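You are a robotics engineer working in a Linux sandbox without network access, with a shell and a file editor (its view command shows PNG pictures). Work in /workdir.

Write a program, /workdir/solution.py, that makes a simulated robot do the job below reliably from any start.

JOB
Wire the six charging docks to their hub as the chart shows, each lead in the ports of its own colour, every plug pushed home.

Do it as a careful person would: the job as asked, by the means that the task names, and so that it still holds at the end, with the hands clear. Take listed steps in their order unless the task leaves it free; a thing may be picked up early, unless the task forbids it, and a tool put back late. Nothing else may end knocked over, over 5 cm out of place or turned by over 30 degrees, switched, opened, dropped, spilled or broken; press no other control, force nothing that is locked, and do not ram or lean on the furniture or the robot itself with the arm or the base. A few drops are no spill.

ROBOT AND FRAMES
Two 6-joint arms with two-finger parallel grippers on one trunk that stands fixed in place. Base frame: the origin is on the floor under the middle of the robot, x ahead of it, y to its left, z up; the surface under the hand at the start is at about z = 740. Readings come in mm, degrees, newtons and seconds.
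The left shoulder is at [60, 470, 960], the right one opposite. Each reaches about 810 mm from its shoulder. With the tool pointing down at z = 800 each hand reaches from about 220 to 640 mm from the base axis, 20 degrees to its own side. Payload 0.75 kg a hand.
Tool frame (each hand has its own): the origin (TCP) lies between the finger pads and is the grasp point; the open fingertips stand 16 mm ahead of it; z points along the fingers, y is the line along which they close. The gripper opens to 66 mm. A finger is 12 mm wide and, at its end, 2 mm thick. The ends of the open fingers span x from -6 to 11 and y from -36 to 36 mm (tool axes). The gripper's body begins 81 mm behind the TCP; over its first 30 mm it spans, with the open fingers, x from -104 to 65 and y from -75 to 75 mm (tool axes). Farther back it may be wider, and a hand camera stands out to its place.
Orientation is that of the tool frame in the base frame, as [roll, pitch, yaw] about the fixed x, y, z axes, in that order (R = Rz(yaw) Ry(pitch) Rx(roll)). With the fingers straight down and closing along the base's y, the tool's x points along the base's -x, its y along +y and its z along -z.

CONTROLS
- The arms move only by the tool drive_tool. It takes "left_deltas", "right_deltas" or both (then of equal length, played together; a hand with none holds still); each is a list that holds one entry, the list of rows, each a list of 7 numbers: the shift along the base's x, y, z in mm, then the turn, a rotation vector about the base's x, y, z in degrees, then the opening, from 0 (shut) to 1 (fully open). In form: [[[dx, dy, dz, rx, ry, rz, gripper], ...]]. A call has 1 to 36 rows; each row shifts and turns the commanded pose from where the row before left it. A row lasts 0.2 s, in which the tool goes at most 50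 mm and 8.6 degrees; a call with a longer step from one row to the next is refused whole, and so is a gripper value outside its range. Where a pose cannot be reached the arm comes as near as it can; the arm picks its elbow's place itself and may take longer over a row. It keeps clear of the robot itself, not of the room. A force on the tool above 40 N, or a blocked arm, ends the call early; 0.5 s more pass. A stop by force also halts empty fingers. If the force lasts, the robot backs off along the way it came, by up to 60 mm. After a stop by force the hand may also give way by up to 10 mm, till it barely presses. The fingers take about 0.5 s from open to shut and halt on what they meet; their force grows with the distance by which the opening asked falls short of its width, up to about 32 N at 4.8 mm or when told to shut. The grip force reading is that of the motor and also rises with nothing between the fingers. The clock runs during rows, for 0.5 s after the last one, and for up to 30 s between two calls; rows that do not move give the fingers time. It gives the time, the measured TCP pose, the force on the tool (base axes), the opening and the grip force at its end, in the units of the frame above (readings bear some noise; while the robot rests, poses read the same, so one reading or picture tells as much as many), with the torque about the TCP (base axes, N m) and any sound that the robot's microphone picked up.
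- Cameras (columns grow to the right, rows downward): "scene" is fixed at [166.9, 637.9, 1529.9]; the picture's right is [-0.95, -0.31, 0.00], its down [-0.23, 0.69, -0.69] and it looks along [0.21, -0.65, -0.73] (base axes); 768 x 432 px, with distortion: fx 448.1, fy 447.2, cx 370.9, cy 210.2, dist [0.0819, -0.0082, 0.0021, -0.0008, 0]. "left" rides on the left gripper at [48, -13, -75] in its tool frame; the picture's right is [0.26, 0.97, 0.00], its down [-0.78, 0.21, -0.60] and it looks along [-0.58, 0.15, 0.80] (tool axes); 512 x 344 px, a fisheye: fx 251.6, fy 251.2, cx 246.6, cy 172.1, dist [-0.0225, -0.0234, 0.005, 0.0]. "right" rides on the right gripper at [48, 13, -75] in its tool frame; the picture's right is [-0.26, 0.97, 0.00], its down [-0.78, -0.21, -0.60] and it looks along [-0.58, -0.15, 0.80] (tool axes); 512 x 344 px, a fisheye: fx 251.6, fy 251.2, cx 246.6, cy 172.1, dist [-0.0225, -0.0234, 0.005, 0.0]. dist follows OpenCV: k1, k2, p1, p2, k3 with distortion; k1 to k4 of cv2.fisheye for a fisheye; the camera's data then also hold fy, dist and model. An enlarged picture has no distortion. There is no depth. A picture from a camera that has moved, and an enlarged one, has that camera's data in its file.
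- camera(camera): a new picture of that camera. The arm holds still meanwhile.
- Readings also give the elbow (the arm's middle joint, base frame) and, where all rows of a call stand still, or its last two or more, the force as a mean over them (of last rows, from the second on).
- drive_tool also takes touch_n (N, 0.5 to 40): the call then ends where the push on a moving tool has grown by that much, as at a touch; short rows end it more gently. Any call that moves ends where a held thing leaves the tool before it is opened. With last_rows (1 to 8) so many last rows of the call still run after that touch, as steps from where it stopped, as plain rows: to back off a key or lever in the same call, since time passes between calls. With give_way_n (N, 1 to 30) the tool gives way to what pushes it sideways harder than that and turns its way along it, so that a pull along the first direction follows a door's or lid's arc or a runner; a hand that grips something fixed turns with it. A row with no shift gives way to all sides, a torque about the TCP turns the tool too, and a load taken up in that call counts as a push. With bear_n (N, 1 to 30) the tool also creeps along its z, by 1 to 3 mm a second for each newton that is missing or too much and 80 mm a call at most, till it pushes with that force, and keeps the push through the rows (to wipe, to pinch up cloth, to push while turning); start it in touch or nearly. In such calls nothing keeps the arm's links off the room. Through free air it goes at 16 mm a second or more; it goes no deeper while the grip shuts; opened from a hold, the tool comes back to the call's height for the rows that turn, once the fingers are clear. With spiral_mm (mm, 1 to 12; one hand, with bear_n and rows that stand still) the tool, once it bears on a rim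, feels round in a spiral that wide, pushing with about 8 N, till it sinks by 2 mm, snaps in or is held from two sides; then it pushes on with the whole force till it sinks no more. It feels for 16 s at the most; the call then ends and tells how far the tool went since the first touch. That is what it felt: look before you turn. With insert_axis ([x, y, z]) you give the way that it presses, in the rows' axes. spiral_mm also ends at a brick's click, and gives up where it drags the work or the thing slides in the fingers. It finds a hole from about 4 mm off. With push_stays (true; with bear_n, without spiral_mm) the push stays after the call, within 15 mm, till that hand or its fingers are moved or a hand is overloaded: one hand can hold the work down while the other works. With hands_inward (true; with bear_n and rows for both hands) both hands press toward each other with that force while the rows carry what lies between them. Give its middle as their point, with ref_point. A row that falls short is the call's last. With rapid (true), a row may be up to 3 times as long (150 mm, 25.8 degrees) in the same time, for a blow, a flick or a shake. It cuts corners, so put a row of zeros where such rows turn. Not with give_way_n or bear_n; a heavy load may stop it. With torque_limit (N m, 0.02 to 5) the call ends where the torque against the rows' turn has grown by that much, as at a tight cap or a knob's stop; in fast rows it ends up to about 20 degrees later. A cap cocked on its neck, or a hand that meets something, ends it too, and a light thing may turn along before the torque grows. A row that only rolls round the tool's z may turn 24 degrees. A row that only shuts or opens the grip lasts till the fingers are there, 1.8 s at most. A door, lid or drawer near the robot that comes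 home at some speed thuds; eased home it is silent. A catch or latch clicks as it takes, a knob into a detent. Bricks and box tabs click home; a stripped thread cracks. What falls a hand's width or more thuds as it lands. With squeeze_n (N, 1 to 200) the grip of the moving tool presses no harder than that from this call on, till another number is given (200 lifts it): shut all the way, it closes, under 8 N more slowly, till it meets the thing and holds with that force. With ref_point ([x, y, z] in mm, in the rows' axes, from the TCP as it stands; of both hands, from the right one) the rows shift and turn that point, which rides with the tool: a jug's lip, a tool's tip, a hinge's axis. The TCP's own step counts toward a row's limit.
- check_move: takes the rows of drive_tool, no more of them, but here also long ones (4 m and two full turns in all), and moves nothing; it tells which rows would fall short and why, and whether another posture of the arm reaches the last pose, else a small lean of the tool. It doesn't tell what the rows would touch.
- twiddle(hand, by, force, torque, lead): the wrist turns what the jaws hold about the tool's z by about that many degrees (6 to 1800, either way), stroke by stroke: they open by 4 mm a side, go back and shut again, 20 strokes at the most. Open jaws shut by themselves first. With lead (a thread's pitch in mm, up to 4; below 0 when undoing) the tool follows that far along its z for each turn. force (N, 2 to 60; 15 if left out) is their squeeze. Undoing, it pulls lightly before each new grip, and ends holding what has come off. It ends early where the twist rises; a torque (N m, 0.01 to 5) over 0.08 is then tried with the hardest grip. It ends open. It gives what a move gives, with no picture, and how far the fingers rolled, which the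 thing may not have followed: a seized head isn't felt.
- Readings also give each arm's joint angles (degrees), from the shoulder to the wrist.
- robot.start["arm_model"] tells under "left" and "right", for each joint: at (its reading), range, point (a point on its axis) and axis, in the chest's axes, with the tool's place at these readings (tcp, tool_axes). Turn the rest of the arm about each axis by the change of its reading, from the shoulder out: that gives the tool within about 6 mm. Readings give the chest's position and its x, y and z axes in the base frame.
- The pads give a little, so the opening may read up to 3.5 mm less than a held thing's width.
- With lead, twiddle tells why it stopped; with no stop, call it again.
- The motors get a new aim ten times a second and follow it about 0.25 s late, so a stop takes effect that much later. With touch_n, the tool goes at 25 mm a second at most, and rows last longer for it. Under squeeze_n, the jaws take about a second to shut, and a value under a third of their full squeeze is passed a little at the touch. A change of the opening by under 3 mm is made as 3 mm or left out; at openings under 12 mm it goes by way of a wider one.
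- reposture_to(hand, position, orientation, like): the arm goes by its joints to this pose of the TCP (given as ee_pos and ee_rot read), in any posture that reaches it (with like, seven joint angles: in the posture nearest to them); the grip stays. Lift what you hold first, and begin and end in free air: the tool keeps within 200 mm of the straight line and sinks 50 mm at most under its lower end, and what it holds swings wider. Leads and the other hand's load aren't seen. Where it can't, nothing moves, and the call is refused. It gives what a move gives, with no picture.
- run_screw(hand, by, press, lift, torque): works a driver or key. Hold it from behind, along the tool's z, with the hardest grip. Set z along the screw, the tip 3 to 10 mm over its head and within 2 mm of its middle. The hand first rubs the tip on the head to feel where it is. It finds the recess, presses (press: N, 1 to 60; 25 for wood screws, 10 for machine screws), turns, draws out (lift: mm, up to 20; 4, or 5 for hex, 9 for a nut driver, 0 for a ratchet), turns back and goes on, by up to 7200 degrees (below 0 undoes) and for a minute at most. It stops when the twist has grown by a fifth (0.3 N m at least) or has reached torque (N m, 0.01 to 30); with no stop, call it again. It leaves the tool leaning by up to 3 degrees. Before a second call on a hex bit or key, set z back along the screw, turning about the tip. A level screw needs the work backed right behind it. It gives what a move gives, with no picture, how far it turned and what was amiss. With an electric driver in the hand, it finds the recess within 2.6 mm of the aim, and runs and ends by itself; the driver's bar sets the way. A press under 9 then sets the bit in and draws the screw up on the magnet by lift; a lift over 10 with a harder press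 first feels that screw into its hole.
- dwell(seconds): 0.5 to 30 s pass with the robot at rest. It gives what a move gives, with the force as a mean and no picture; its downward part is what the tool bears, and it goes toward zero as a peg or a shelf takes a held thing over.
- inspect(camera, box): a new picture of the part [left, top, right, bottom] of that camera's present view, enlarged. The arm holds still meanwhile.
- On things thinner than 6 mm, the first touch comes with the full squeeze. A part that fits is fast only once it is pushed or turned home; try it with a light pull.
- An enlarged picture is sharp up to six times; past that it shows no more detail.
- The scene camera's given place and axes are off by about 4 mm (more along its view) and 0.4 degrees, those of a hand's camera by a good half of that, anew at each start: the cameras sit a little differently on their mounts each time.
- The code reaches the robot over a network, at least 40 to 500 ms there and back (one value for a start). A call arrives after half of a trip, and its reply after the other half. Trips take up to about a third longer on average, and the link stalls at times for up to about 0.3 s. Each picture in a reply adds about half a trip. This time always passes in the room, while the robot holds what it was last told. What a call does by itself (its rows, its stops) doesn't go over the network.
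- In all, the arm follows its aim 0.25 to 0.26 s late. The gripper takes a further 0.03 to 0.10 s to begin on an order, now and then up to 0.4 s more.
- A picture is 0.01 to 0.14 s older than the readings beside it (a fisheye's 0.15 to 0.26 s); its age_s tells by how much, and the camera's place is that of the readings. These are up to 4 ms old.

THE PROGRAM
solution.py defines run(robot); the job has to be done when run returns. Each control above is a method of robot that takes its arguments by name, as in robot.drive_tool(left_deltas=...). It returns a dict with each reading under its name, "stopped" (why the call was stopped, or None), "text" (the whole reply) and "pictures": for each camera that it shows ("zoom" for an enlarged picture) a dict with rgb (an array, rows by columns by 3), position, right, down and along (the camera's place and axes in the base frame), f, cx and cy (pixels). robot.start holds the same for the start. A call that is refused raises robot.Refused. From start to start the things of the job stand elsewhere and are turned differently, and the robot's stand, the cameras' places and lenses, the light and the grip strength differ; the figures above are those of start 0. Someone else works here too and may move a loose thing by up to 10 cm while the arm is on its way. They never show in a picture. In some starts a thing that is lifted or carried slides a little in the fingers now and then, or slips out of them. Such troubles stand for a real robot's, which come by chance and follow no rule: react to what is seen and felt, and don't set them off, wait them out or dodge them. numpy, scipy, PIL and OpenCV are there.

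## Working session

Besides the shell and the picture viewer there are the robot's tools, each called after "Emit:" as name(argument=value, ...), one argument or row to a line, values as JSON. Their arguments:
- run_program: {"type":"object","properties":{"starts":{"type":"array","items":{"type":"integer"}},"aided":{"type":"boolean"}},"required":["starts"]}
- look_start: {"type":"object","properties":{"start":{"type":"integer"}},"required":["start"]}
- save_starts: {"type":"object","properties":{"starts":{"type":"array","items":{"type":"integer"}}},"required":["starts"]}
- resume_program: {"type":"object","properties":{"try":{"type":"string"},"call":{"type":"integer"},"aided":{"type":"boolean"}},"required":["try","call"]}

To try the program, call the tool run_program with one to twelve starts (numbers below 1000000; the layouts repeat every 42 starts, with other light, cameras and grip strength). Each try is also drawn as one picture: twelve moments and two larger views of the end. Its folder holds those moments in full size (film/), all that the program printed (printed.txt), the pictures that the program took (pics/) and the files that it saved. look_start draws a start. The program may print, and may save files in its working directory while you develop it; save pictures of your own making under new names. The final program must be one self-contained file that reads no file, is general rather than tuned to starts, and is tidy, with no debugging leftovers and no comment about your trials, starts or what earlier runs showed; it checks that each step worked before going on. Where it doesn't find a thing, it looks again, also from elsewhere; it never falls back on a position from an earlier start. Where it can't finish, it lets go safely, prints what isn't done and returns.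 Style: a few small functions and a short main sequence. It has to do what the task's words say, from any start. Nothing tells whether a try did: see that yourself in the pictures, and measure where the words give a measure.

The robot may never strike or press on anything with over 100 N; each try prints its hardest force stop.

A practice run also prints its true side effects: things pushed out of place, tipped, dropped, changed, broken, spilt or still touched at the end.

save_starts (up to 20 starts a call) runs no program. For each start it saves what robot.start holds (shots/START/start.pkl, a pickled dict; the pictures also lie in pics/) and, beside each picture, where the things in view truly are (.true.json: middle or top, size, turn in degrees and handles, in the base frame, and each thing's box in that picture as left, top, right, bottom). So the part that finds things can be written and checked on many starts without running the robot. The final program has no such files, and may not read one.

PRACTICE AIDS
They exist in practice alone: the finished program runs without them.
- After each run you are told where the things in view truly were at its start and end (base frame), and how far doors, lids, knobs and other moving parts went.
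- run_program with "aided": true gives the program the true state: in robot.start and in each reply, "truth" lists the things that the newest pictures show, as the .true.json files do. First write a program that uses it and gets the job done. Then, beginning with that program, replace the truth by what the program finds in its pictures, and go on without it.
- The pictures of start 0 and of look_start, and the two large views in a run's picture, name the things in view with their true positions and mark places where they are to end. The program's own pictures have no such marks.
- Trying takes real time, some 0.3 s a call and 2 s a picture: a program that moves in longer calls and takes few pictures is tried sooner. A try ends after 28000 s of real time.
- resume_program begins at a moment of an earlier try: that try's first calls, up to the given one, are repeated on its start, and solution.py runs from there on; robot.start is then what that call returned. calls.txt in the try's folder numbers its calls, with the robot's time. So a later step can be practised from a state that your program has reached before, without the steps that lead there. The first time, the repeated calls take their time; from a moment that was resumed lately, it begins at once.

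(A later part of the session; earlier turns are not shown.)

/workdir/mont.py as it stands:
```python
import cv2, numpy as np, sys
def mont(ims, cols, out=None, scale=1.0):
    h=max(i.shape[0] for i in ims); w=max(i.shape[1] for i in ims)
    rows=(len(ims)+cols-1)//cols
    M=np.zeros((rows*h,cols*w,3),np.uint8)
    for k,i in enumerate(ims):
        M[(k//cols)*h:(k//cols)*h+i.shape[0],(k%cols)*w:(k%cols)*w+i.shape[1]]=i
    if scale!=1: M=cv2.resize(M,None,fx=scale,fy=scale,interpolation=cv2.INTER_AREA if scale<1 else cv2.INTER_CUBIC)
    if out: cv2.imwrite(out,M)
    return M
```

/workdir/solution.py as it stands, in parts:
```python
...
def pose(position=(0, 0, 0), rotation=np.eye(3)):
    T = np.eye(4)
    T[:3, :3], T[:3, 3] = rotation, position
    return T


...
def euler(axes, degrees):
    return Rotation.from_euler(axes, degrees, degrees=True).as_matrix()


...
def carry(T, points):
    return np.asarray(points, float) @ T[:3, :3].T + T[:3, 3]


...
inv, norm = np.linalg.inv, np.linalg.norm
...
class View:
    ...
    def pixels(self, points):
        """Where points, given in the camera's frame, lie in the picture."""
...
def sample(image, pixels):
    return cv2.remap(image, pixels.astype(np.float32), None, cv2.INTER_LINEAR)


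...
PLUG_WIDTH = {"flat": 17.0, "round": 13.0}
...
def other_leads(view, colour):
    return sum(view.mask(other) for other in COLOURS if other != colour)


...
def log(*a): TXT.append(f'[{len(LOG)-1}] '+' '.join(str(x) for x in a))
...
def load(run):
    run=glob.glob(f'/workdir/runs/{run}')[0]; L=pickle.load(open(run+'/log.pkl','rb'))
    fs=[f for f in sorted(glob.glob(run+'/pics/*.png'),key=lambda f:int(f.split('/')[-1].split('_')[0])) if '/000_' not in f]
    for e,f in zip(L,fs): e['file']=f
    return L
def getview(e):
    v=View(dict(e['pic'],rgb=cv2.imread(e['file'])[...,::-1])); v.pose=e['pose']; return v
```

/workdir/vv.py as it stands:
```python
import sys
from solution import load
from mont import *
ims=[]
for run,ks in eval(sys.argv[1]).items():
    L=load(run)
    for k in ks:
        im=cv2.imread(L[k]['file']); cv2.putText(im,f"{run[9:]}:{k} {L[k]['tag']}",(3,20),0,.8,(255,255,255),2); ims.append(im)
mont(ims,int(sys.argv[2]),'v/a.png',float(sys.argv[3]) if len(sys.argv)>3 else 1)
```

View /workdir/v/a.png

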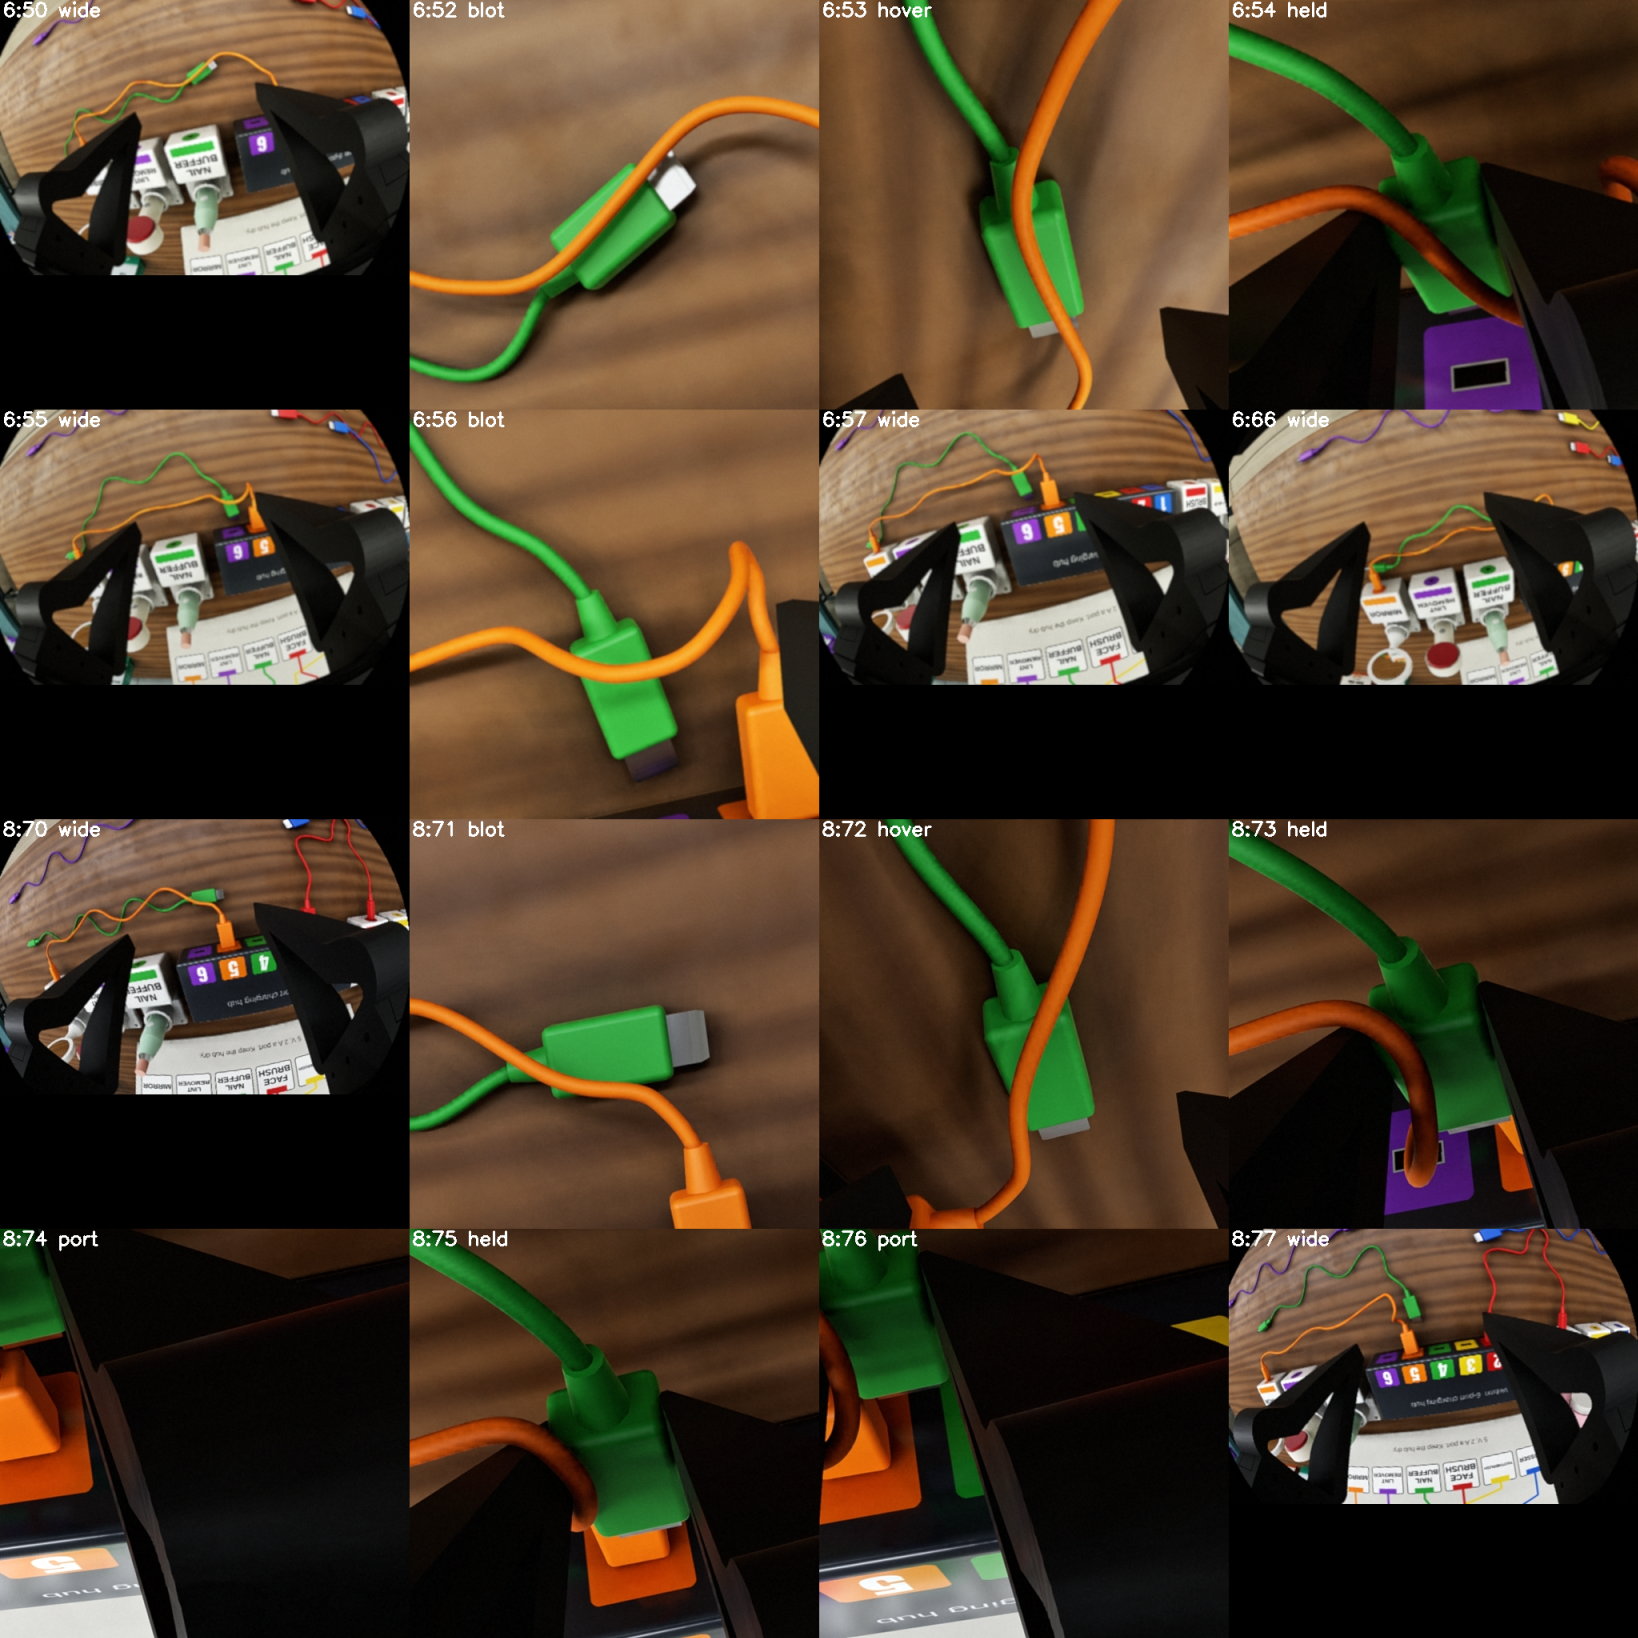

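```bash
cd /workdir; python3 vv.py "{'020_start8':[79,80,81,83,85,87,89,90,91,134,135,178],'020_start9':[56,58,59,60,67,72,73,74]}" 5 0.7
```

```text
(no output)
```

View /workdir/v/a.png

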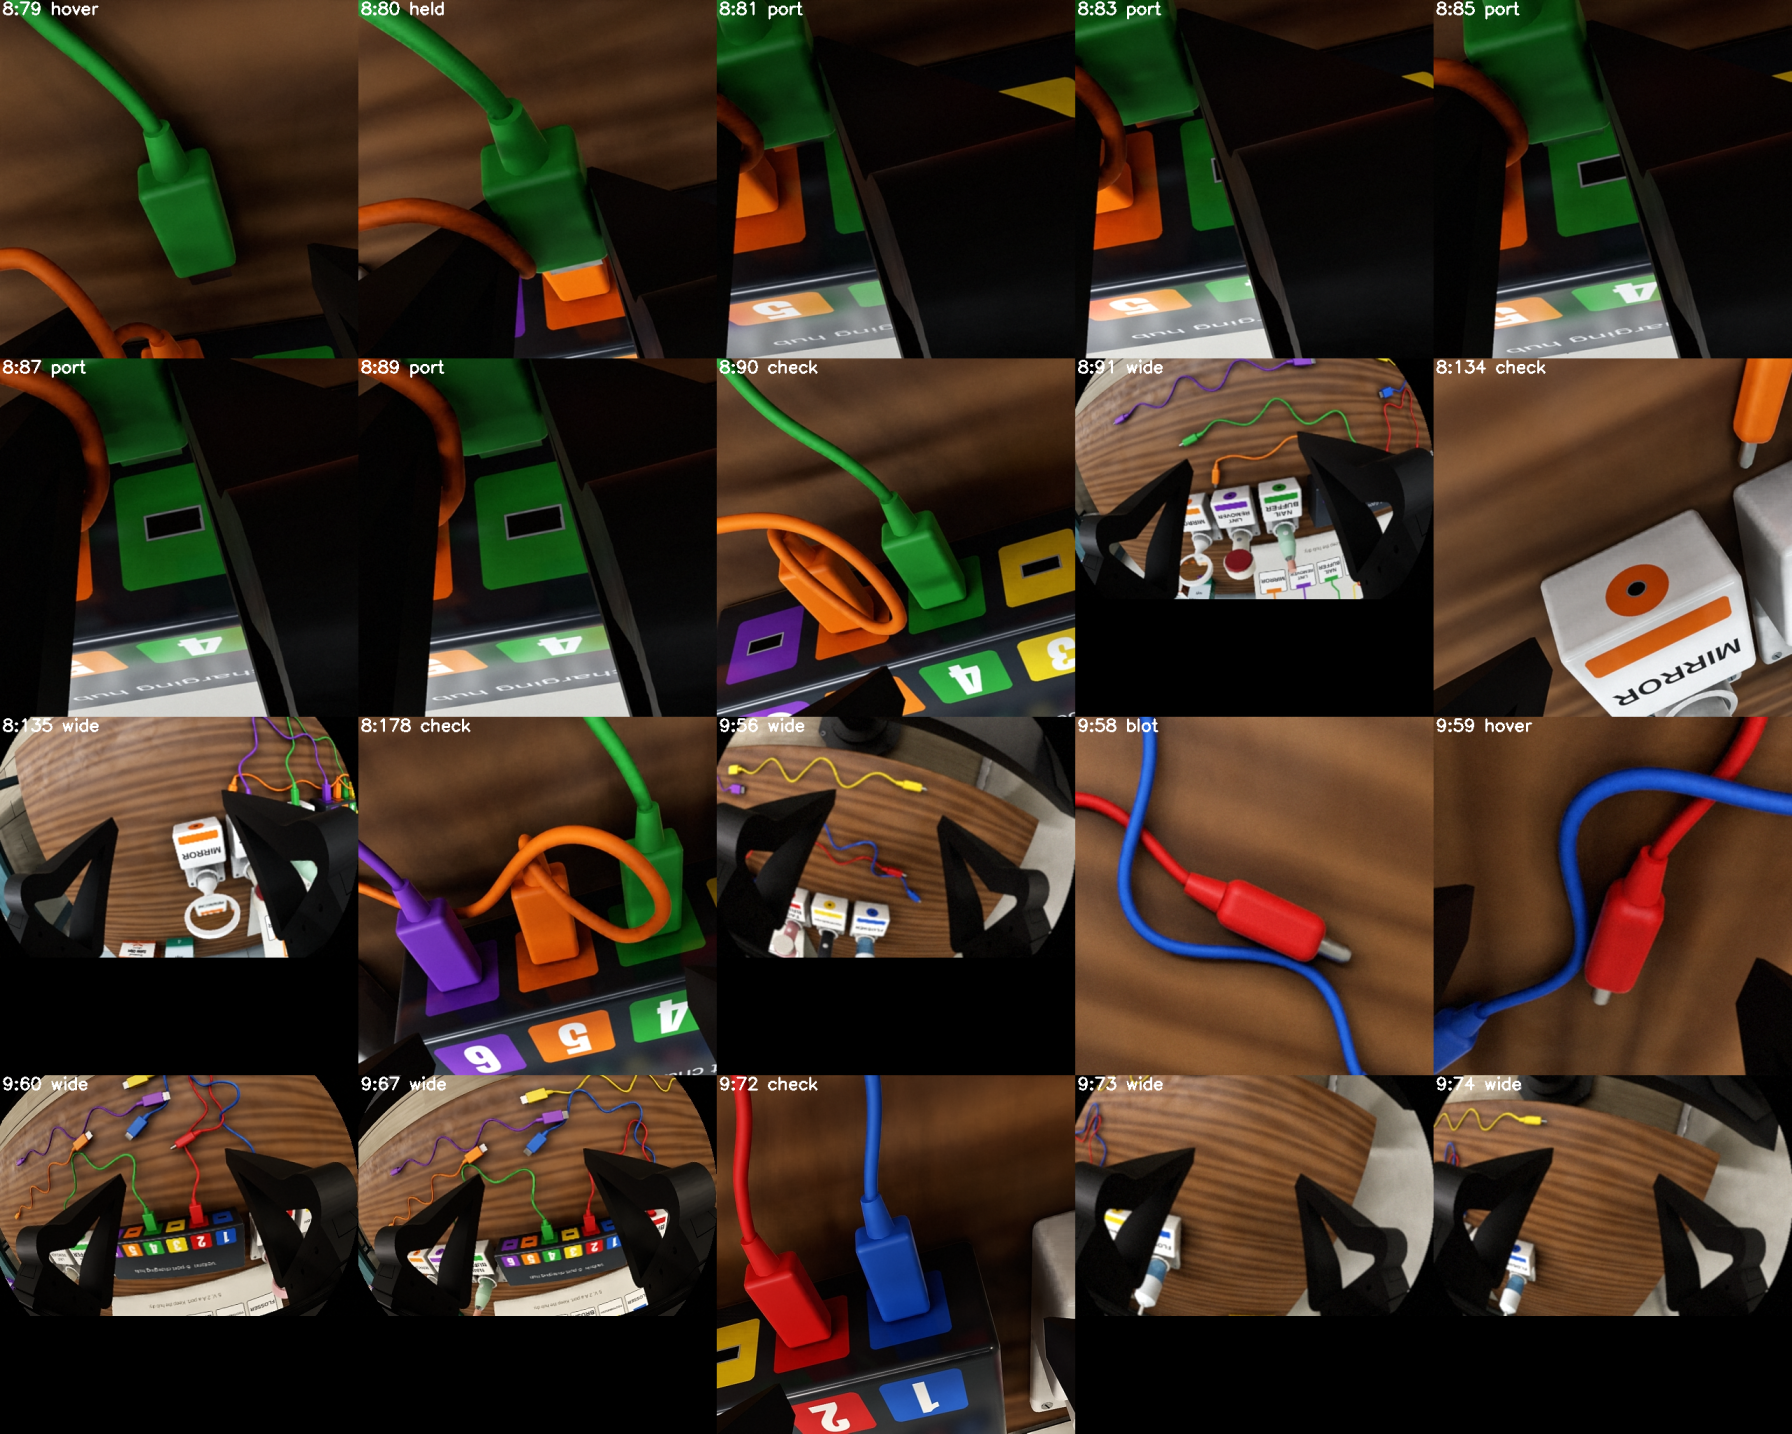

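```bash
cd /workdir && grep -v -E "swing|adjust" runs/020_start0/log.txt | awk '/GRIP \(.green., .round/{p=1} /RESULT \(.green., .round/{p=0} p' | cut -c1-150 | head -50; grep -v swing runs/020_start0/log.txt | grep -E "^\[(12[6-9]|130|131|14[0-9])\]" | grep -v -E "^\[14[0-9]\] port" | cut -c1-130 | head -60; echo; grep -v swing runs/020_start2/log.txt | grep -E "^\[(6[5-9]|7[0-9])\]" | cut -c1-130; echo; grep -v swing runs/020_start7/log.txt | grep -E "^\[(3[4-9])\]" | cut -c1-130
```

```text
[58] GRIP ('green', 'round') right [25.   0.   0.  -1.   3.5] 0 281.8
[59] hover 0.78 [ 2.47  0.23  0.68 -1.72 -1.41 -0.1 ]
[59] down 294.6 [ 2.52 -0.01  4.11] F [-6.1 -0.6 10.6] w 22.0  
[59] shut 296.2 [ 4.32 -0.33  5.11] F [-2.4 -0.5  5.7] w 0.0  
[59] SETBACK the fingers missed it or caught something else
[61] lying green round [0.98 0.53] [ 488.78 -439.96  745.64] [ -0.63   0.07 -90.42]
[61] crowded [0.   0.01 0.04 0.   0.17 0.   0.27] -5
[61] GRIP ('green', 'round') right [30.  0.  0. -5.  0.] 0 310.5
[62] hover 0.92 [ 1.15 -2.09 -1.08  1.76  1.16  0.36]
[62] down 323.7 [3.61 0.12 8.69] F [-9.9 -1.4 17.9] w 21.8  
[62] shut 325.3 [ 5.7  -0.23  7.98] F [-1.7 -0.4 13.6] w 11.6  
[63] held [0.64 0.67 0.47 0.91] [-0.91 -0.09  2.56  0.83 -1.34  1.05] 11.6
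[64] port [ 0.39 -0.03 -2.43] [0.96 1.   1.  ]
[64]   from [-14.04   0.38  -0.24   0.21   0.12   0.25]
[64]   push 0 0 [-7.98  0.38  0.  ] [-5.7 -3.1  1.2] 
[64]   push 8 0 [-5.71 -0.36 -0.12] [-12.1  -2.6   2.2] 
[64]   push 14 0 [-2.41 -0.71  1.97] [-21.1  -2.1   4.5] 
[64]   push 19 0 [ 1.69 -0.77  3.55] [-25.7  -1.8   5.8] 
[64]   push 23 0 [ 4.47 -0.92  3.83] [-23.    1.1   4.3] 
[64]   push 25 1.5 [ 4.67 -0.92  3.93] [-19.3   3.2  -9.2] 
[64] STOPPED right stopped in row 3 (right hand): the held thing left the tool; the commanded pose is now the measured one ['stopped in row 3 (right h
[64]   push 27 -1.5 [ 20.99 -15.57  10.71] [-0.5  0.  -0.2] ['stopped in row 3 (right hand): the held thing left the tool; the commanded pose is now t
[65] port [-0.08  0.34 -2.28] [0.8  1.   0.04]
[65] home? 0.56 [ 0.02 -0.69  0.02  5.59  0.12  2.4 ] [0.62 0.68]
[126] port [ 0.21 -0.16 -1.65] [0.79 1.   0.  ]
[126] home? 0.63 [ 0.5  -0.05 -0.   -1.09 -0.1   0.58] [0.6 1. ]
[126] RESULT ('purple', 'round') True
[127] port [-0.14  0.23 -2.1 ] [0.8  1.   0.04]
[127] home? 0.58 [-0.68 -0.61  0.02  1.42  0.07  1.58] [0.62 0.73]
[127] PRESS ('green', 'round') 11.9
[127]   push 0 0 [-0.48  0.36  0.1 ] [-8.8 -3.6  5.1] 
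[127]   push 8 0 [-0.29  0.27  0.1 ] [-17.6  -3.5   5.6] 
[127]   push 14 0 [-0.1   0.17 -0.01] [-24.9  -2.9   6.2] 
[127]   push 19 0 [ 0.39 -0.25 -0.22] [-28.5  -0.6   5.5] 
[127]   push 23 0 [ 0.48 -0.35 -0.32] [-29.6   0.6   6.4] 
[127]   push 25 1.5 [ 0.48 -0.45 -0.22] [-25.8   3.7  -6.2] 
[127]   push 27 -1.5 [ 1.58 -0.27 -0.53] [-33.7  -0.2   5.8] 
[127]   push 27 1 [ 1.78 -0.38 -0.53] [-33.4  -1.4   4.7] 
[127]   push 27 -1 [ 2.08 -0.38 -0.63] [-33.7   0.    5.5] 
[128] port [-0.1   0.6  -2.34] [0.8  1.   0.22]
[128] home? 0.61 [-1.07 -0.35  0.03  1.03  0.05  1.08] [0.66 0.73]
[128] PRESS ('green', 'round') 11.9
[128]   push 0 0 [-2.44 -1.09 -1.86] [-9.2 -3.8  4.9] 
[128]   push 8 0 [-2.34 -1.   -2.06] [-14.1  -0.5   6.1] 
[128]   push 14 0 [-2.25 -1.   -2.17] [-20.3   0.    4.8] 
[128]   push 19 0 [-2.15 -1.   -2.27] [-26.1   0.    4.7] 
[128]   push 23 0 [-2.05 -1.   -2.27] [-29.    0.    5.1] 
[128]   push 25 1.5 [-2.05 -1.1  -2.17] [-25.7   3.1  -8.2] 
[128]   push 27 -1.5 [-1.45 -1.11 -2.28] [-30.8   0.8   5.4] 
[128]   push 29 1 [-1.25 -1.22 -2.58] [-35.8  -0.4   2.6] 
[128]   push 29 -1 [-0.76 -1.33 -2.99] [-34.5   0.3   3.7] 
[129] port [ 0.08  0.35 -1.93] [0.8  1.   0.26]
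[129] home? 0.65 [-2.39 -0.28  0.01 -0.9   0.1   0.84] [0.71 0.91]
[129] PRESS ('green', 'round') 11.9
[129]   push 0 0 [-3.3  -1.23 -0.13] [-7.5 -3.6  3.4] 
[129]   push 8 0 [-3.   -1.03 -0.44] [-16.2  -1.1   5.9] 
[129]   push 14 0 [-2.9  -1.13 -0.54] [-20.1  -0.4   6.7] 
[129]   push 19 0 [-2.8  -0.84 -0.64] [-24.1   0.5   4.4] 
[129]   push 23 0 [-1.62 -1.26 -0.86] [-26.7   0.6   3.2] 
[129]   push 25 1.5 [-1.32 -1.26 -0.46] [-22.    4.8  -6.6] 
[129]   push 27 -1.5 [ 0.78 -1.2  -0.57] [-28.7   1.8   4.1] ['heard: snap']
[129]   push 21 0 [ 0.98 -1.11 -0.77] [-25.2   0.8   4.2] 
[130] port [-0.18  0.47 -2.25] [0.81 1.   0.  ]
[130] home? 0.61 [ 0.91 -0.38  0.02 -0.88  0.11  1.34] [0.58 0.9 ]
[130] RESULT ('green', 'round') True
[131] port [ 0.28 -0.19  0.38] [0.81 1.   0.  ]
[131] home? 0.55 [ 0.61 -0.08  0.04 -0.06  0.01  0.23] [0.53 0.94]
[131] RESULT ('purple', 'flat') True
[140] home? 0.63 [ 0.36 -0.01  0.1   0.65  0.16 -0.05] [0.6  0.95]
[140] RESULT ('orange', 'round') True
[141] home? 0.62 [ 0.66 -0.08 -0.02 -2.4  -0.03  0.55] [0.65 0.95]
[141] RESULT ('purple', 'round') True
[142] home? 0.6 [ 0.81 -0.35  0.02 -0.08  0.08  1.44] [0.56 0.95]
[142] RESULT ('green', 'round') True
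[143] home? 0.55 [ 0.56 -0.1   0.03 -0.03  0.14  0.16] [0.54 0.95]
[143] RESULT ('purple', 'flat') True
[144] home? 0.51 [ 0.45 -0.42 -0.01 -0.15 -0.03  0.91] [0.51 0.89]
[144] RESULT ('orange', 'flat') True
[145] home? 0.56 [ 0.04  0.21  0.03  0.03 -0.09 -0.64] [0.65 0.95]
[145] RESULT ('green', 'flat') True
[146] home? 0.53 [ 0.56  0.57  0.06  0.23  0.17 -1.91] [0.68 0.95]
[146] RESULT ('yellow', 'flat') True
[147] home? 0.51 [ 0.11 -0.12 -0.05 -0.39 -0.12  0.1 ] [0.52 0.95]
[147] RESULT ('red', 'flat') True

[66] lying red flat [0.57 0.39 0.98 0.64] [ 447.87 -172.01  742.97] [ -0.64   2.66 -68.73]
[66] crowded [0.02 0.02 0.02 0.03 0.01 0.02 0.01] -1
[66] GRIP ('red', 'flat') right [ 20.   0. 180.  -1.   0.] None 346.9
[67] hover 0.84 [-0.45  4.52  0.93 -1.29 -1.28  0.15]
[67] down 363.4 [2.69 1.14 5.83] F [-0.6  0.1  1.7] w 27.0  
[67] shut 365.3 [2.8  1.13 5.73] F [ 0.3 -0.2  1.8] w 16.3  
[67] STOPPED right stopped in row 8 (right hand): the held thing left the tool; the commanded pose is now the measured one ['stopp
[67] SETBACK the right arm stopped short
[69] lying red flat [0.52 0.29 0.98 0.63] [ 444.18 -174.5   743.29] [  0.56   2.12 -72.6 ]
[69] crowded [0.01 0.02 0.02 0.02 0.01 0.02 0.01] -5
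[69] GRIP ('red', 'flat') right [30. 17.  0. -5.  0.] 0 377.0
[70] hover 0.98 [ 1.44 -3.19  2.22 -2.25 -1.48 -0.22]
[70] down 390.6 [1.47 1.48 4.99] F [0.5 0.6 0.6] w 26.6  
[70] shut 392.5 [1.94 1.36 5.87] F [-1.4 -1.7  2.2] w 17.0  
[71] held [0.78 0.8  0.77 0.63 0.2 ] [-1.63  0.28 -4.2  -1.57  1.94 -0.15] 15.9
[72] port [ 3.06 -0.29  0.09] [0.98 0.24 0.82]
[72]   from [-14.     0.16  -0.92  -0.32  -0.12   0.24]
[72]   push 0 0 [-9.93  1.26 -0.01] [-10.5  -8.1   4.3] 
[72]   push 8 0 [-8.47  1.05  0.18] [-16.7  -4.2   4.9] 
[72]   push 14 0 [-7.46  0.64  0.09] [-22.5  -4.4   4.6] 
[72]   push 19 0 [-3.32  0.13  0.79] [-25.1  -1.2   3.6] ['heard: snap']
[72]   push 19 0 [-2.35  0.53  1.18] [-32.   -6.9   7.5] 
[73] port [-0.47 -0.04  1.06] [0.79 1.   0.  ]
[73] home? 0.51 [ 0.34 -0.04 -0.05 -0.11 -0.13  0.1 ] [0.5  0.95]
[73] RESULT ('red', 'flat') True
[76] lying red round [0.97 0.5 ] [438.69 165.1  743.95] [-1.84 -1.36 80.96]
[76] crowded [0.03 0.03 0.03 0.03 0.01 0.03 0.01] -1
[76] GRIP ('red', 'round') left [25.  0.  0. -1.  0.] 0 440.9
[77] hover 0.98 [-1.9   4.77  1.28 -0.49  1.26 -0.6 ]
[77] down 454.0 [-0.91  0.4   2.44] F [-3.7  4.   1.5] w 22.9  
[77] shut 455.9 [-0.61  0.21  2.63] F [-1.8  3.4  0.4] w 11.8  
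[77] STOPPED left stopped (left hand): the held thing left the tool; the commanded pose is now the measured one ['stopped (left ha
[77] SETBACK the left arm stopped short
[79] lying red round [0.99 0.39] [480.08 145.17 742.53] [-2.75 -0.44 48.44]
[79] crowded [0.08 0.07 0.06 0.08 0.02 0.06 0.14] -5
[79] GRIP ('red', 'round') left [ 20.   22.  195.   -5.    3.5] None 466.4

[35] lying green flat [0.65 0.32 1.   0.62] [ 462.55 -201.87  744.02] [ -1.7   -2.28 111.87]
[35] crowded [0.06 0.09 0.13 0.03 0.19 0.01 0.22] -1
[35] GRIP ('green', 'flat') right [ 20.  -12.    0.   -1.    3.5] 0 104.8
[36] hover 0.97 [ 1.21  0.66  0.47 -0.24 -0.74  0.73]
[36] down 119.5 [ 0.83 -0.73  1.04] F [-1.6 -1.6  3.1] w 35.2  
[36] shut 121.2 [ 1.5  -0.31  1.54] F [-3.4 -2.2  2.9] w 16.7  
[36] STOPPED right stopped in row 9 (right hand): the held thing left the tool; the commanded pose is now the measured one ['stopp
[36] SETBACK the right arm stopped short
[38] lying green flat [0.52 0.21 0.98 0.58] [ 469.28 -194.13  744.91] [ -3.85   2.03 110.29]
[38] crowded [0.03 0.05 0.07 0.01 0.11 0.   0.17] -5
[38] GRIP ('green', 'flat') right [ 32.    8.  180.   -5.    3.5] None 132.2
[39] hover 0.69 [ 3.33 -5.84  1.61  1.63  3.26 -0.53]
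[39] down 143.8 [0.72 1.86 0.62] F [-1.  -0.1  0.7] w 34.9  
[39] shut 145.5 [1.22 1.85 1.14] F [-2.8 -2.9 -0.1] w 16.0  
[39] lay down [-85.   0. -24.] [  0.     0.   -44.95] True False
```

```bash
cd /workdir && python3 vv.py "{'020_start0':[61,62,63,64,65,127,129,130],'020_start2':[66,67,69,76,77,79],'020_start7':[35,36,38,39]}" 6 0.6
```

```text
(no output)
```

View /workdir/v/a.png

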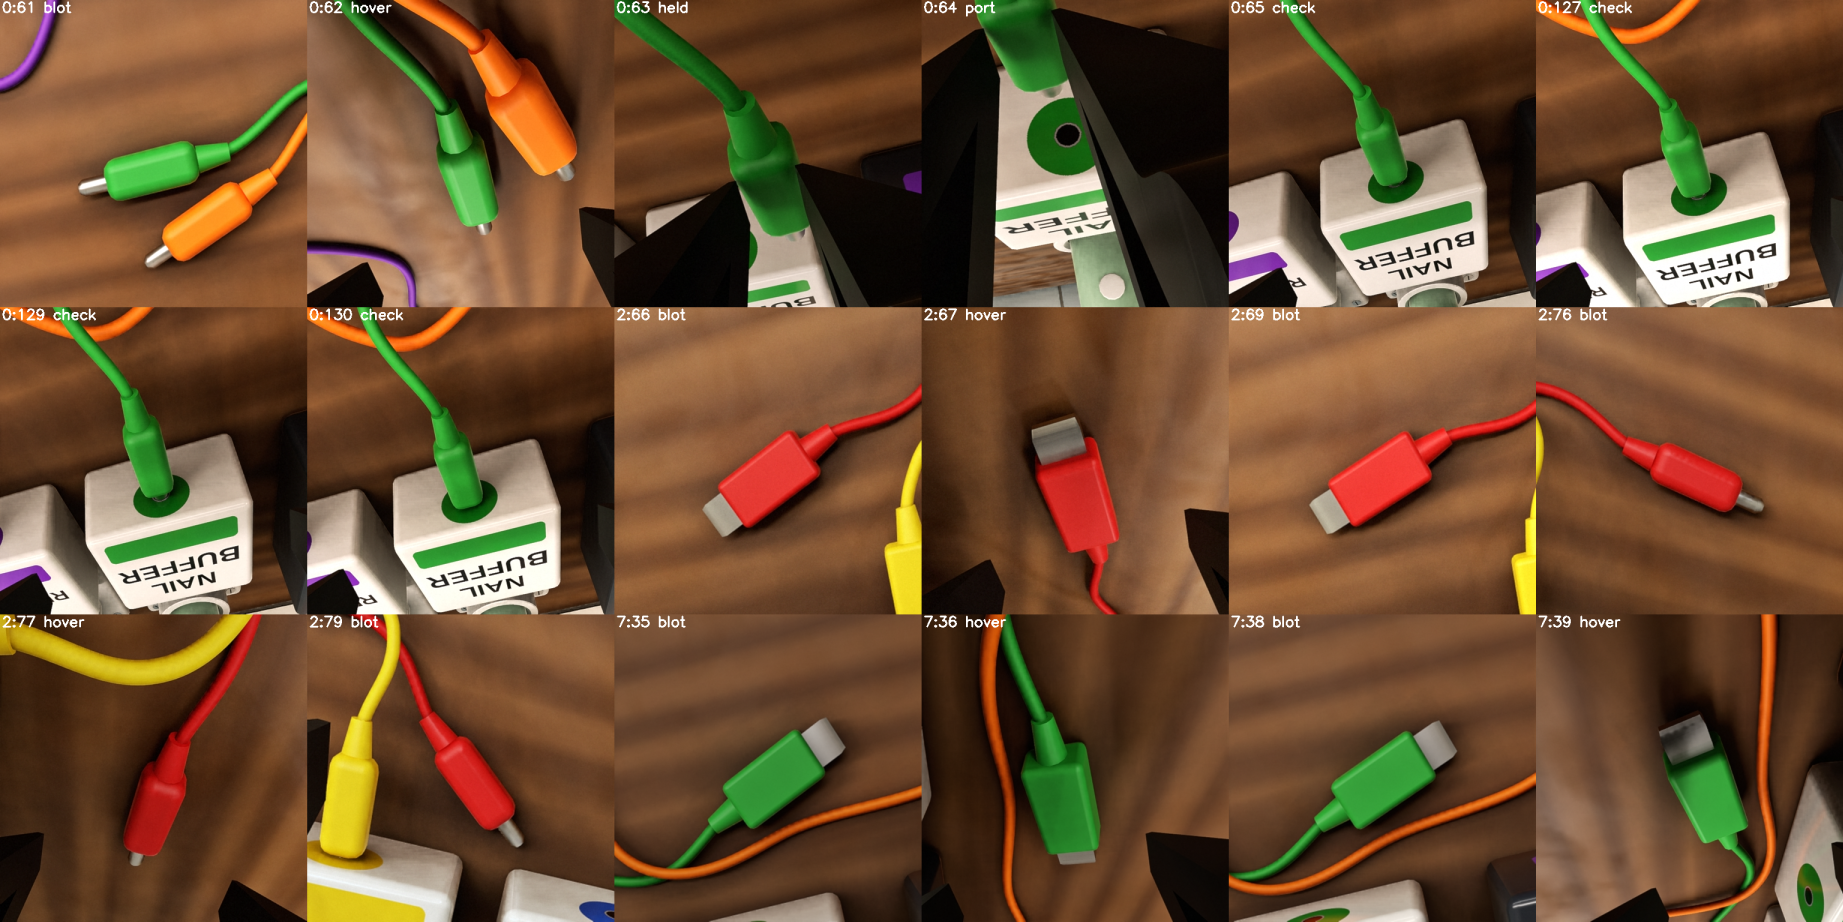

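```bash
cd /workdir; cat > t14.py <<'E'
import glob,re,sys
from solution import *
from multiprocessing import Pool
def one(run):
    L=load(run); out=[]
    txt=open(f'runs/{run}/log.txt').read()
    def frac(v,colour,T,xs,ys,z=6):
        P=np.dstack([*np.meshgrid(xs,ys),np.full((len(ys),len(xs)),z)])
        return float(sample(other_leads(v,colour),v.pixels(carry(T,P))).mean())
    for k,e in enumerate(L):
        if e['tag']=='held' and 'H' in e:
            v=getview(e); c,kind=e['key']; h=PLUG_WIDTH[kind]/2
            out.append(('held',run,k,c,kind,frac(v,c,e['H'],np.arange(-13,13,.5),np.arange(-h+2,h-1.9,.5)),frac(v,c,e['H'],np.arange(-6,11,.5),np.arange(-h-4,h+4.1,.5))))
    for m in re.finditer(r'\[(\d+)\] lying (\w+) (\w+) \[([^\]]*)\] \[([^\]]*)\] \[([^\]]*)\]',txt):
        k,c,kind=int(m[1]),m[2],m[3]
        if max(map(float,m[4].split()))<.6: continue
        T=pose(np.array(m[5].split(),float),euler('xyz',np.array(m[6].split(),float))); v=getview(L[k]); h=PLUG_WIDTH[kind]/2
        T=inv(v.pose)@T
        out.append(('lying',run,k,c,kind,frac(v,c,T,np.arange(-13,13,.5),np.arange(-h+2,h-1.9,.5),4),frac(v,c,T,np.arange(-15,25,.5),np.arange(-4,4.1,.5),2)))
    return out
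if __name__=='__main__':
    runs=[r.split('/')[1] for p in sys.argv[1:] for r in sorted(glob.glob(f'runs/{p}*'))]
    R=sum(Pool(4).map(one,runs),[])
    for tag in ('held','lying'):
        r=sorted([x for x in R if x[0]==tag],key=lambda x:-max(x[5:])); print(tag,len(r))
        for x in r[:26]: print('  ',x[1:5],np.array(x[5:]).round(3).tolist())
E
nproc; time python3 t14.py 019 020
```

```text
2
held 255
   ('020_start6', 54, 'green', 'flat') [0.266, 0.138]
   ('020_start8', 73, 'green', 'flat') [0.217, 0.206]
   ('020_start8', 88, 'green', 'flat') [0.186, 0.16]
   ('020_start8', 80, 'green', 'flat') [0.002, 0.166]
   ('020_start8', 84, 'green', 'flat') [0.0, 0.155]
   ('020_start8', 82, 'green', 'flat') [0.009, 0.151]
   ('020_start8', 75, 'green', 'flat') [0.079, 0.138]
   ('020_start8', 86, 'green', 'flat') [0.039, 0.13]
   ('019_start17', 99, 'red', 'flat') [0.056, 0.048]
   ('019_start17', 103, 'red', 'flat') [0.025, 0.015]
   ('019_start0', 48, 'red', 'flat') [0.006, 0.021]
   ('019_start0', 122, 'yellow', 'flat') [0.0, 0.019]
   ('019_start0', 94, 'orange', 'flat') [0.0, 0.013]
   ('020_start0', 53, 'green', 'flat') [0.0, 0.012]
   ('020_start0', 115, 'yellow', 'flat') [0.0, 0.012]
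   ('020_start0', 40, 'red', 'flat') [0.001, 0.012]
   ('019_start0', 54, 'green', 'flat') [0.0, 0.01]
   ('020_start7', 50, 'green', 'round') [0.0, 0.01]
   ('019_start10', 57, 'red', 'round') [0.009, 0.006]
   ('020_start9', 110, 'orange', 'round') [0.001, 0.008]
   ('020_start9', 103, 'orange', 'flat') [0.0, 0.008]
   ('020_start5', 74, 'orange', 'flat') [0.0, 0.008]
   ('019_start33', 129, 'yellow', 'flat') [0.0, 0.007]
   ('020_start7', 66, 'orange', 'round') [0.0, 0.007]
   ('020_start2', 103, 'orange', 'flat') [0.0, 0.007]
   ('020_start6', 37, 'orange', 'flat') [0.0, 0.007]
lying 493
   ('020_start6', 144, 'green', 'round') [0.497, 0.326]
   ('020_start6', 158, 'green', 'round') [0.496, 0.327]
   ('020_start6', 148, 'green', 'round') [0.495, 0.327]
   ('020_start6', 164, 'green', 'round') [0.494, 0.325]
   ('020_start6', 150, 'green', 'round') [0.493, 0.325]
   ('020_start6', 73, 'green', 'round') [0.493, 0.325]
   ('020_start6', 166, 'green', 'round') [0.493, 0.324]
   ('020_start6', 162, 'green', 'round') [0.493, 0.325]
   ('020_start6', 88, 'green', 'round') [0.493, 0.326]
   ('020_start6', 93, 'green', 'round') [0.493, 0.326]
   ('020_start6', 80, 'green', 'round') [0.492, 0.324]
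   ('020_start6', 146, 'green', 'round') [0.492, 0.325]
   ('020_start6', 160, 'green', 'round') [0.492, 0.325]
   ('020_start6', 75, 'green', 'round') [0.491, 0.324]
   ('020_start6', 154, 'green', 'round') [0.491, 0.325]
   ('020_start6', 152, 'green', 'round') [0.491, 0.324]
   ('020_start6', 68, 'green', 'round') [0.49, 0.323]
   ('020_start6', 86, 'green', 'round') [0.49, 0.324]
   ('020_start6', 84, 'green', 'round') [0.489, 0.323]
   ('020_start6', 82, 'green', 'round') [0.487, 0.321]
   ('020_start6', 156, 'green', 'round') [0.486, 0.321]
   ('020_start6', 182, 'green', 'round') [0.459, 0.299]
   ('020_start6', 200, 'green', 'round') [0.458, 0.299]
   ('020_start6', 180, 'green', 'round') [0.458, 0.299]
   ('020_start6', 190, 'green', 'round') [0.458, 0.298]
   ('020_start6', 192, 'green', 'round') [0.458, 0.299]
real	0m16.246s
user	0m30.238s
sys	0m1.175s
```

```bash
cd /workdir && cat > t15.py <<'E'
import glob,re,sys,numpy as np
np.set_printoptions(precision=1,suppress=True,linewidth=250)
for f in [r for p in sys.argv[1:] for r in sorted(glob.glob(f'runs/{p}*/log.txt'))]:
    rows={'left':[],'right':[]}; cur=None
    for l in open(f):
        v=lambda i: np.array(re.findall(r'\[([^\]]*)\]',l)[i].split(),float)
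        if 'GRIP' in l: side='left' if ' left ' in l else 'right'; g=v(1); cur=[g[4],0,0,0,np.nan]; rows[side].append(cur)
        elif '] hover' in l: pass
        elif '] down' in l: cur[1]=v(1)[2]; cur[2]=v(2)[2]
        elif '] held' in l and np.isnan(cur[4]): cur[4]=v(2)[2]
    for s,r in rows.items():
        r=np.array([x for x in r if not x[0]])
        print(f[5:16],s[0],'down',r[:,1],'Fz',r[:,2].round(0),'held',r[:,4])
E
python3 t15.py 020 | cut -c1-260; cat runs/0[12][09]*/log.txt | grep -o "heard: [a-z ,]*" | sort | uniq -c
```

```text
020_start0/ l down [2.9 3.4 2.5] Fz [8. 5. 1.] held [ 0.2 -2.6 -2.6]
020_start0/ r down [-3.3 -4.8 -0.7  8.7 -2.6 -3.6 -1.7 -3.3 -3.6] Fz [ 1.  3.  8. 18.  1.  0.  8.  1.  3.] held [nan 2.8 4.  2.6 3.1 2.1 4.7 2.6 3.3]
020_start11 l down [3.7 2.  3.1 1.4 3.1 2.4] Fz [ 4.  1.  2.  4.  1. -0.] held [ 2.1 -2.5 -1.1 -1.6 -1.4 -2.6]
020_start11 r down [2.6 1.8 2.1 1.7 2.8 1.4] Fz [12.  1.  1.  1.  2.  1.] held [ 1.8 -2.1 -1.5 -1.8 -0.6 -1.8]
020_start12 l down [2.8 2.9 7.8 3.4 4.4 3.1] Fz [10.  2.  3.  1.  1.  1.] held [ 1.  -1.9  nan -1.7 -1.5 -3.2]
020_start12 r down [2.9 2.4 1.9 1.7 1.9 1.9 1.2 2. ] Fz [ 7.  7.  1. -1.  4.  2.  4.  9.] held [ 1.3 -2.4 -1.8 -1.4 -1.8  nan  0.4 -1.9]
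020_start13 l down [2.4 3.7 2.7 3.  2.1 2.4] Fz [10.  1.  0.  5.  7.  0.] held [-0.2  nan -2.4 -2.4  nan -2.3]
020_start13 r down [3.9 2.4 3.6 3.  6.6 3.7 3.  5.3] Fz [ 7. 15.  5.  2.  0.  1. 10. -0.] held [ 0.8 -0.4 -1.1 -2.9 -2.9 -2.7 -3.5 -3.2]
020_start2/ l down [2.3 2.4 2.4 2.8 2.4] Fz [ 7.  5.  2. -0.  4.] held [ nan -1.6  nan -1.7 -2.1]
020_start2/ r down [3.2 5.8 5.  5.5 5.6 4.5 4.5 4.5 4.8 4.2] Fz [ 5.  2.  1.  5.  3.  2. -0.  1.  2.  1.] held [ 0.1  nan -4.2 -3.  -4.9 -5.2 -5.2 -5.5 -2.7 -4.9]
020_start3/ l down [4.2 3.1 4.1 3.4 2. ] Fz [2. 4. 1. 7. 3.] held [ 1.1 -2.5 -1.5 -2.7 -3.9]
020_start3/ r down [5.7 4.  5.5 3.8 3.7 6.4 4.3] Fz [13.  3. 11.  5.  2.  2.  8.] held [ 2.  -2.8 -0.1 -3.8 -3.2 -2.7 -3.4]
020_start4/ l down [1.7 0.5 1.7 0.3 0.7 0.1] Fz [ 2. -1.  3. -1.  0.  4.] held [ 2.1 -1.1  0.9 -1.6 -0.  -0.8]
020_start4/ r down [0.9 0.4 0.3 2.1 0.8] Fz [ 6.  1.  2. 10.  4.] held [ 0.6 -1.5 -1.1  1.1 -1.3]
020_start5/ l down [-1.5  3.5  1.9  0.6 -0.2] Fz [ 1. 14.  1.  0.  0.] held [ 0.7  0.9  1.5 -0.9 -0.8]
020_start5/ r down [3.3 3.6 3.4 3.1 2.7 3.7 3.5] Fz [11.  1.  0.  8.  4.  2.  6.] held [ 1.3 -1.9 -2.2 -2.5 -2.5 -2.  -2.6]
020_start6/ l down [4.7 1.9 2.3 1.5 1.2] Fz [ 8. -1.  2.  0.  0.] held [ 1.4 -2.9 -1.6 -2.1 -2.4]
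020_start6/ r down [3.9 3.4 3.9 3.8 3.4 4.  4.4 3.6] Fz [2. 4. 5. 2. 0. 1. 2. 6.] held [ 0.6 -2.8  0.5  nan -2.4 -2.8 -2.4 -3.4]
020_start7/ l down [1.8 3.1 1.6 1.2] Fz [11.  2.  5.  5.] held [ 1.2  1.5 -1.5 -0.4]
020_start7/ r down [2.2 4.7 3.5 4.5 3.6 2.9] Fz [ 2.  5.  2. 12.  3.  3.] held [ 1.  -1.4 -2.6 -1.6 -3.9 -0.8]
020_start8/ l down [1.2 2.  1.8] Fz [8. 3. 3.] held [ 0.3 -2.5 -2.3]
020_start8/ r down [ 0.4 -0.5 -0.1  0.2  0.3  0.2  1.1  0.3 -0.3] Fz [12. 12.  2.  0.  7.  6.  9.  4.  2.] held [ 1.4  0.3  0.6 -0.1  0.5  0.8  1.3  0.3  0.1]
020_start9/ l down [3.9 3.6 3.  2.5] Fz [10.  3.  0.  4.] held [ nan  nan  0.1 -1.6]
020_start9/ r down [4.1 3.1 2.9 3.2 2.6 4.3 2.6 2.7] Fz [ 7. -0.  2.  4.  1.  2.  4.  4.] held [ 1.6 -2.8 -2.5 -2.6 -3.  -1.7 -3.1 -2.7]
    236 heard: snap
```

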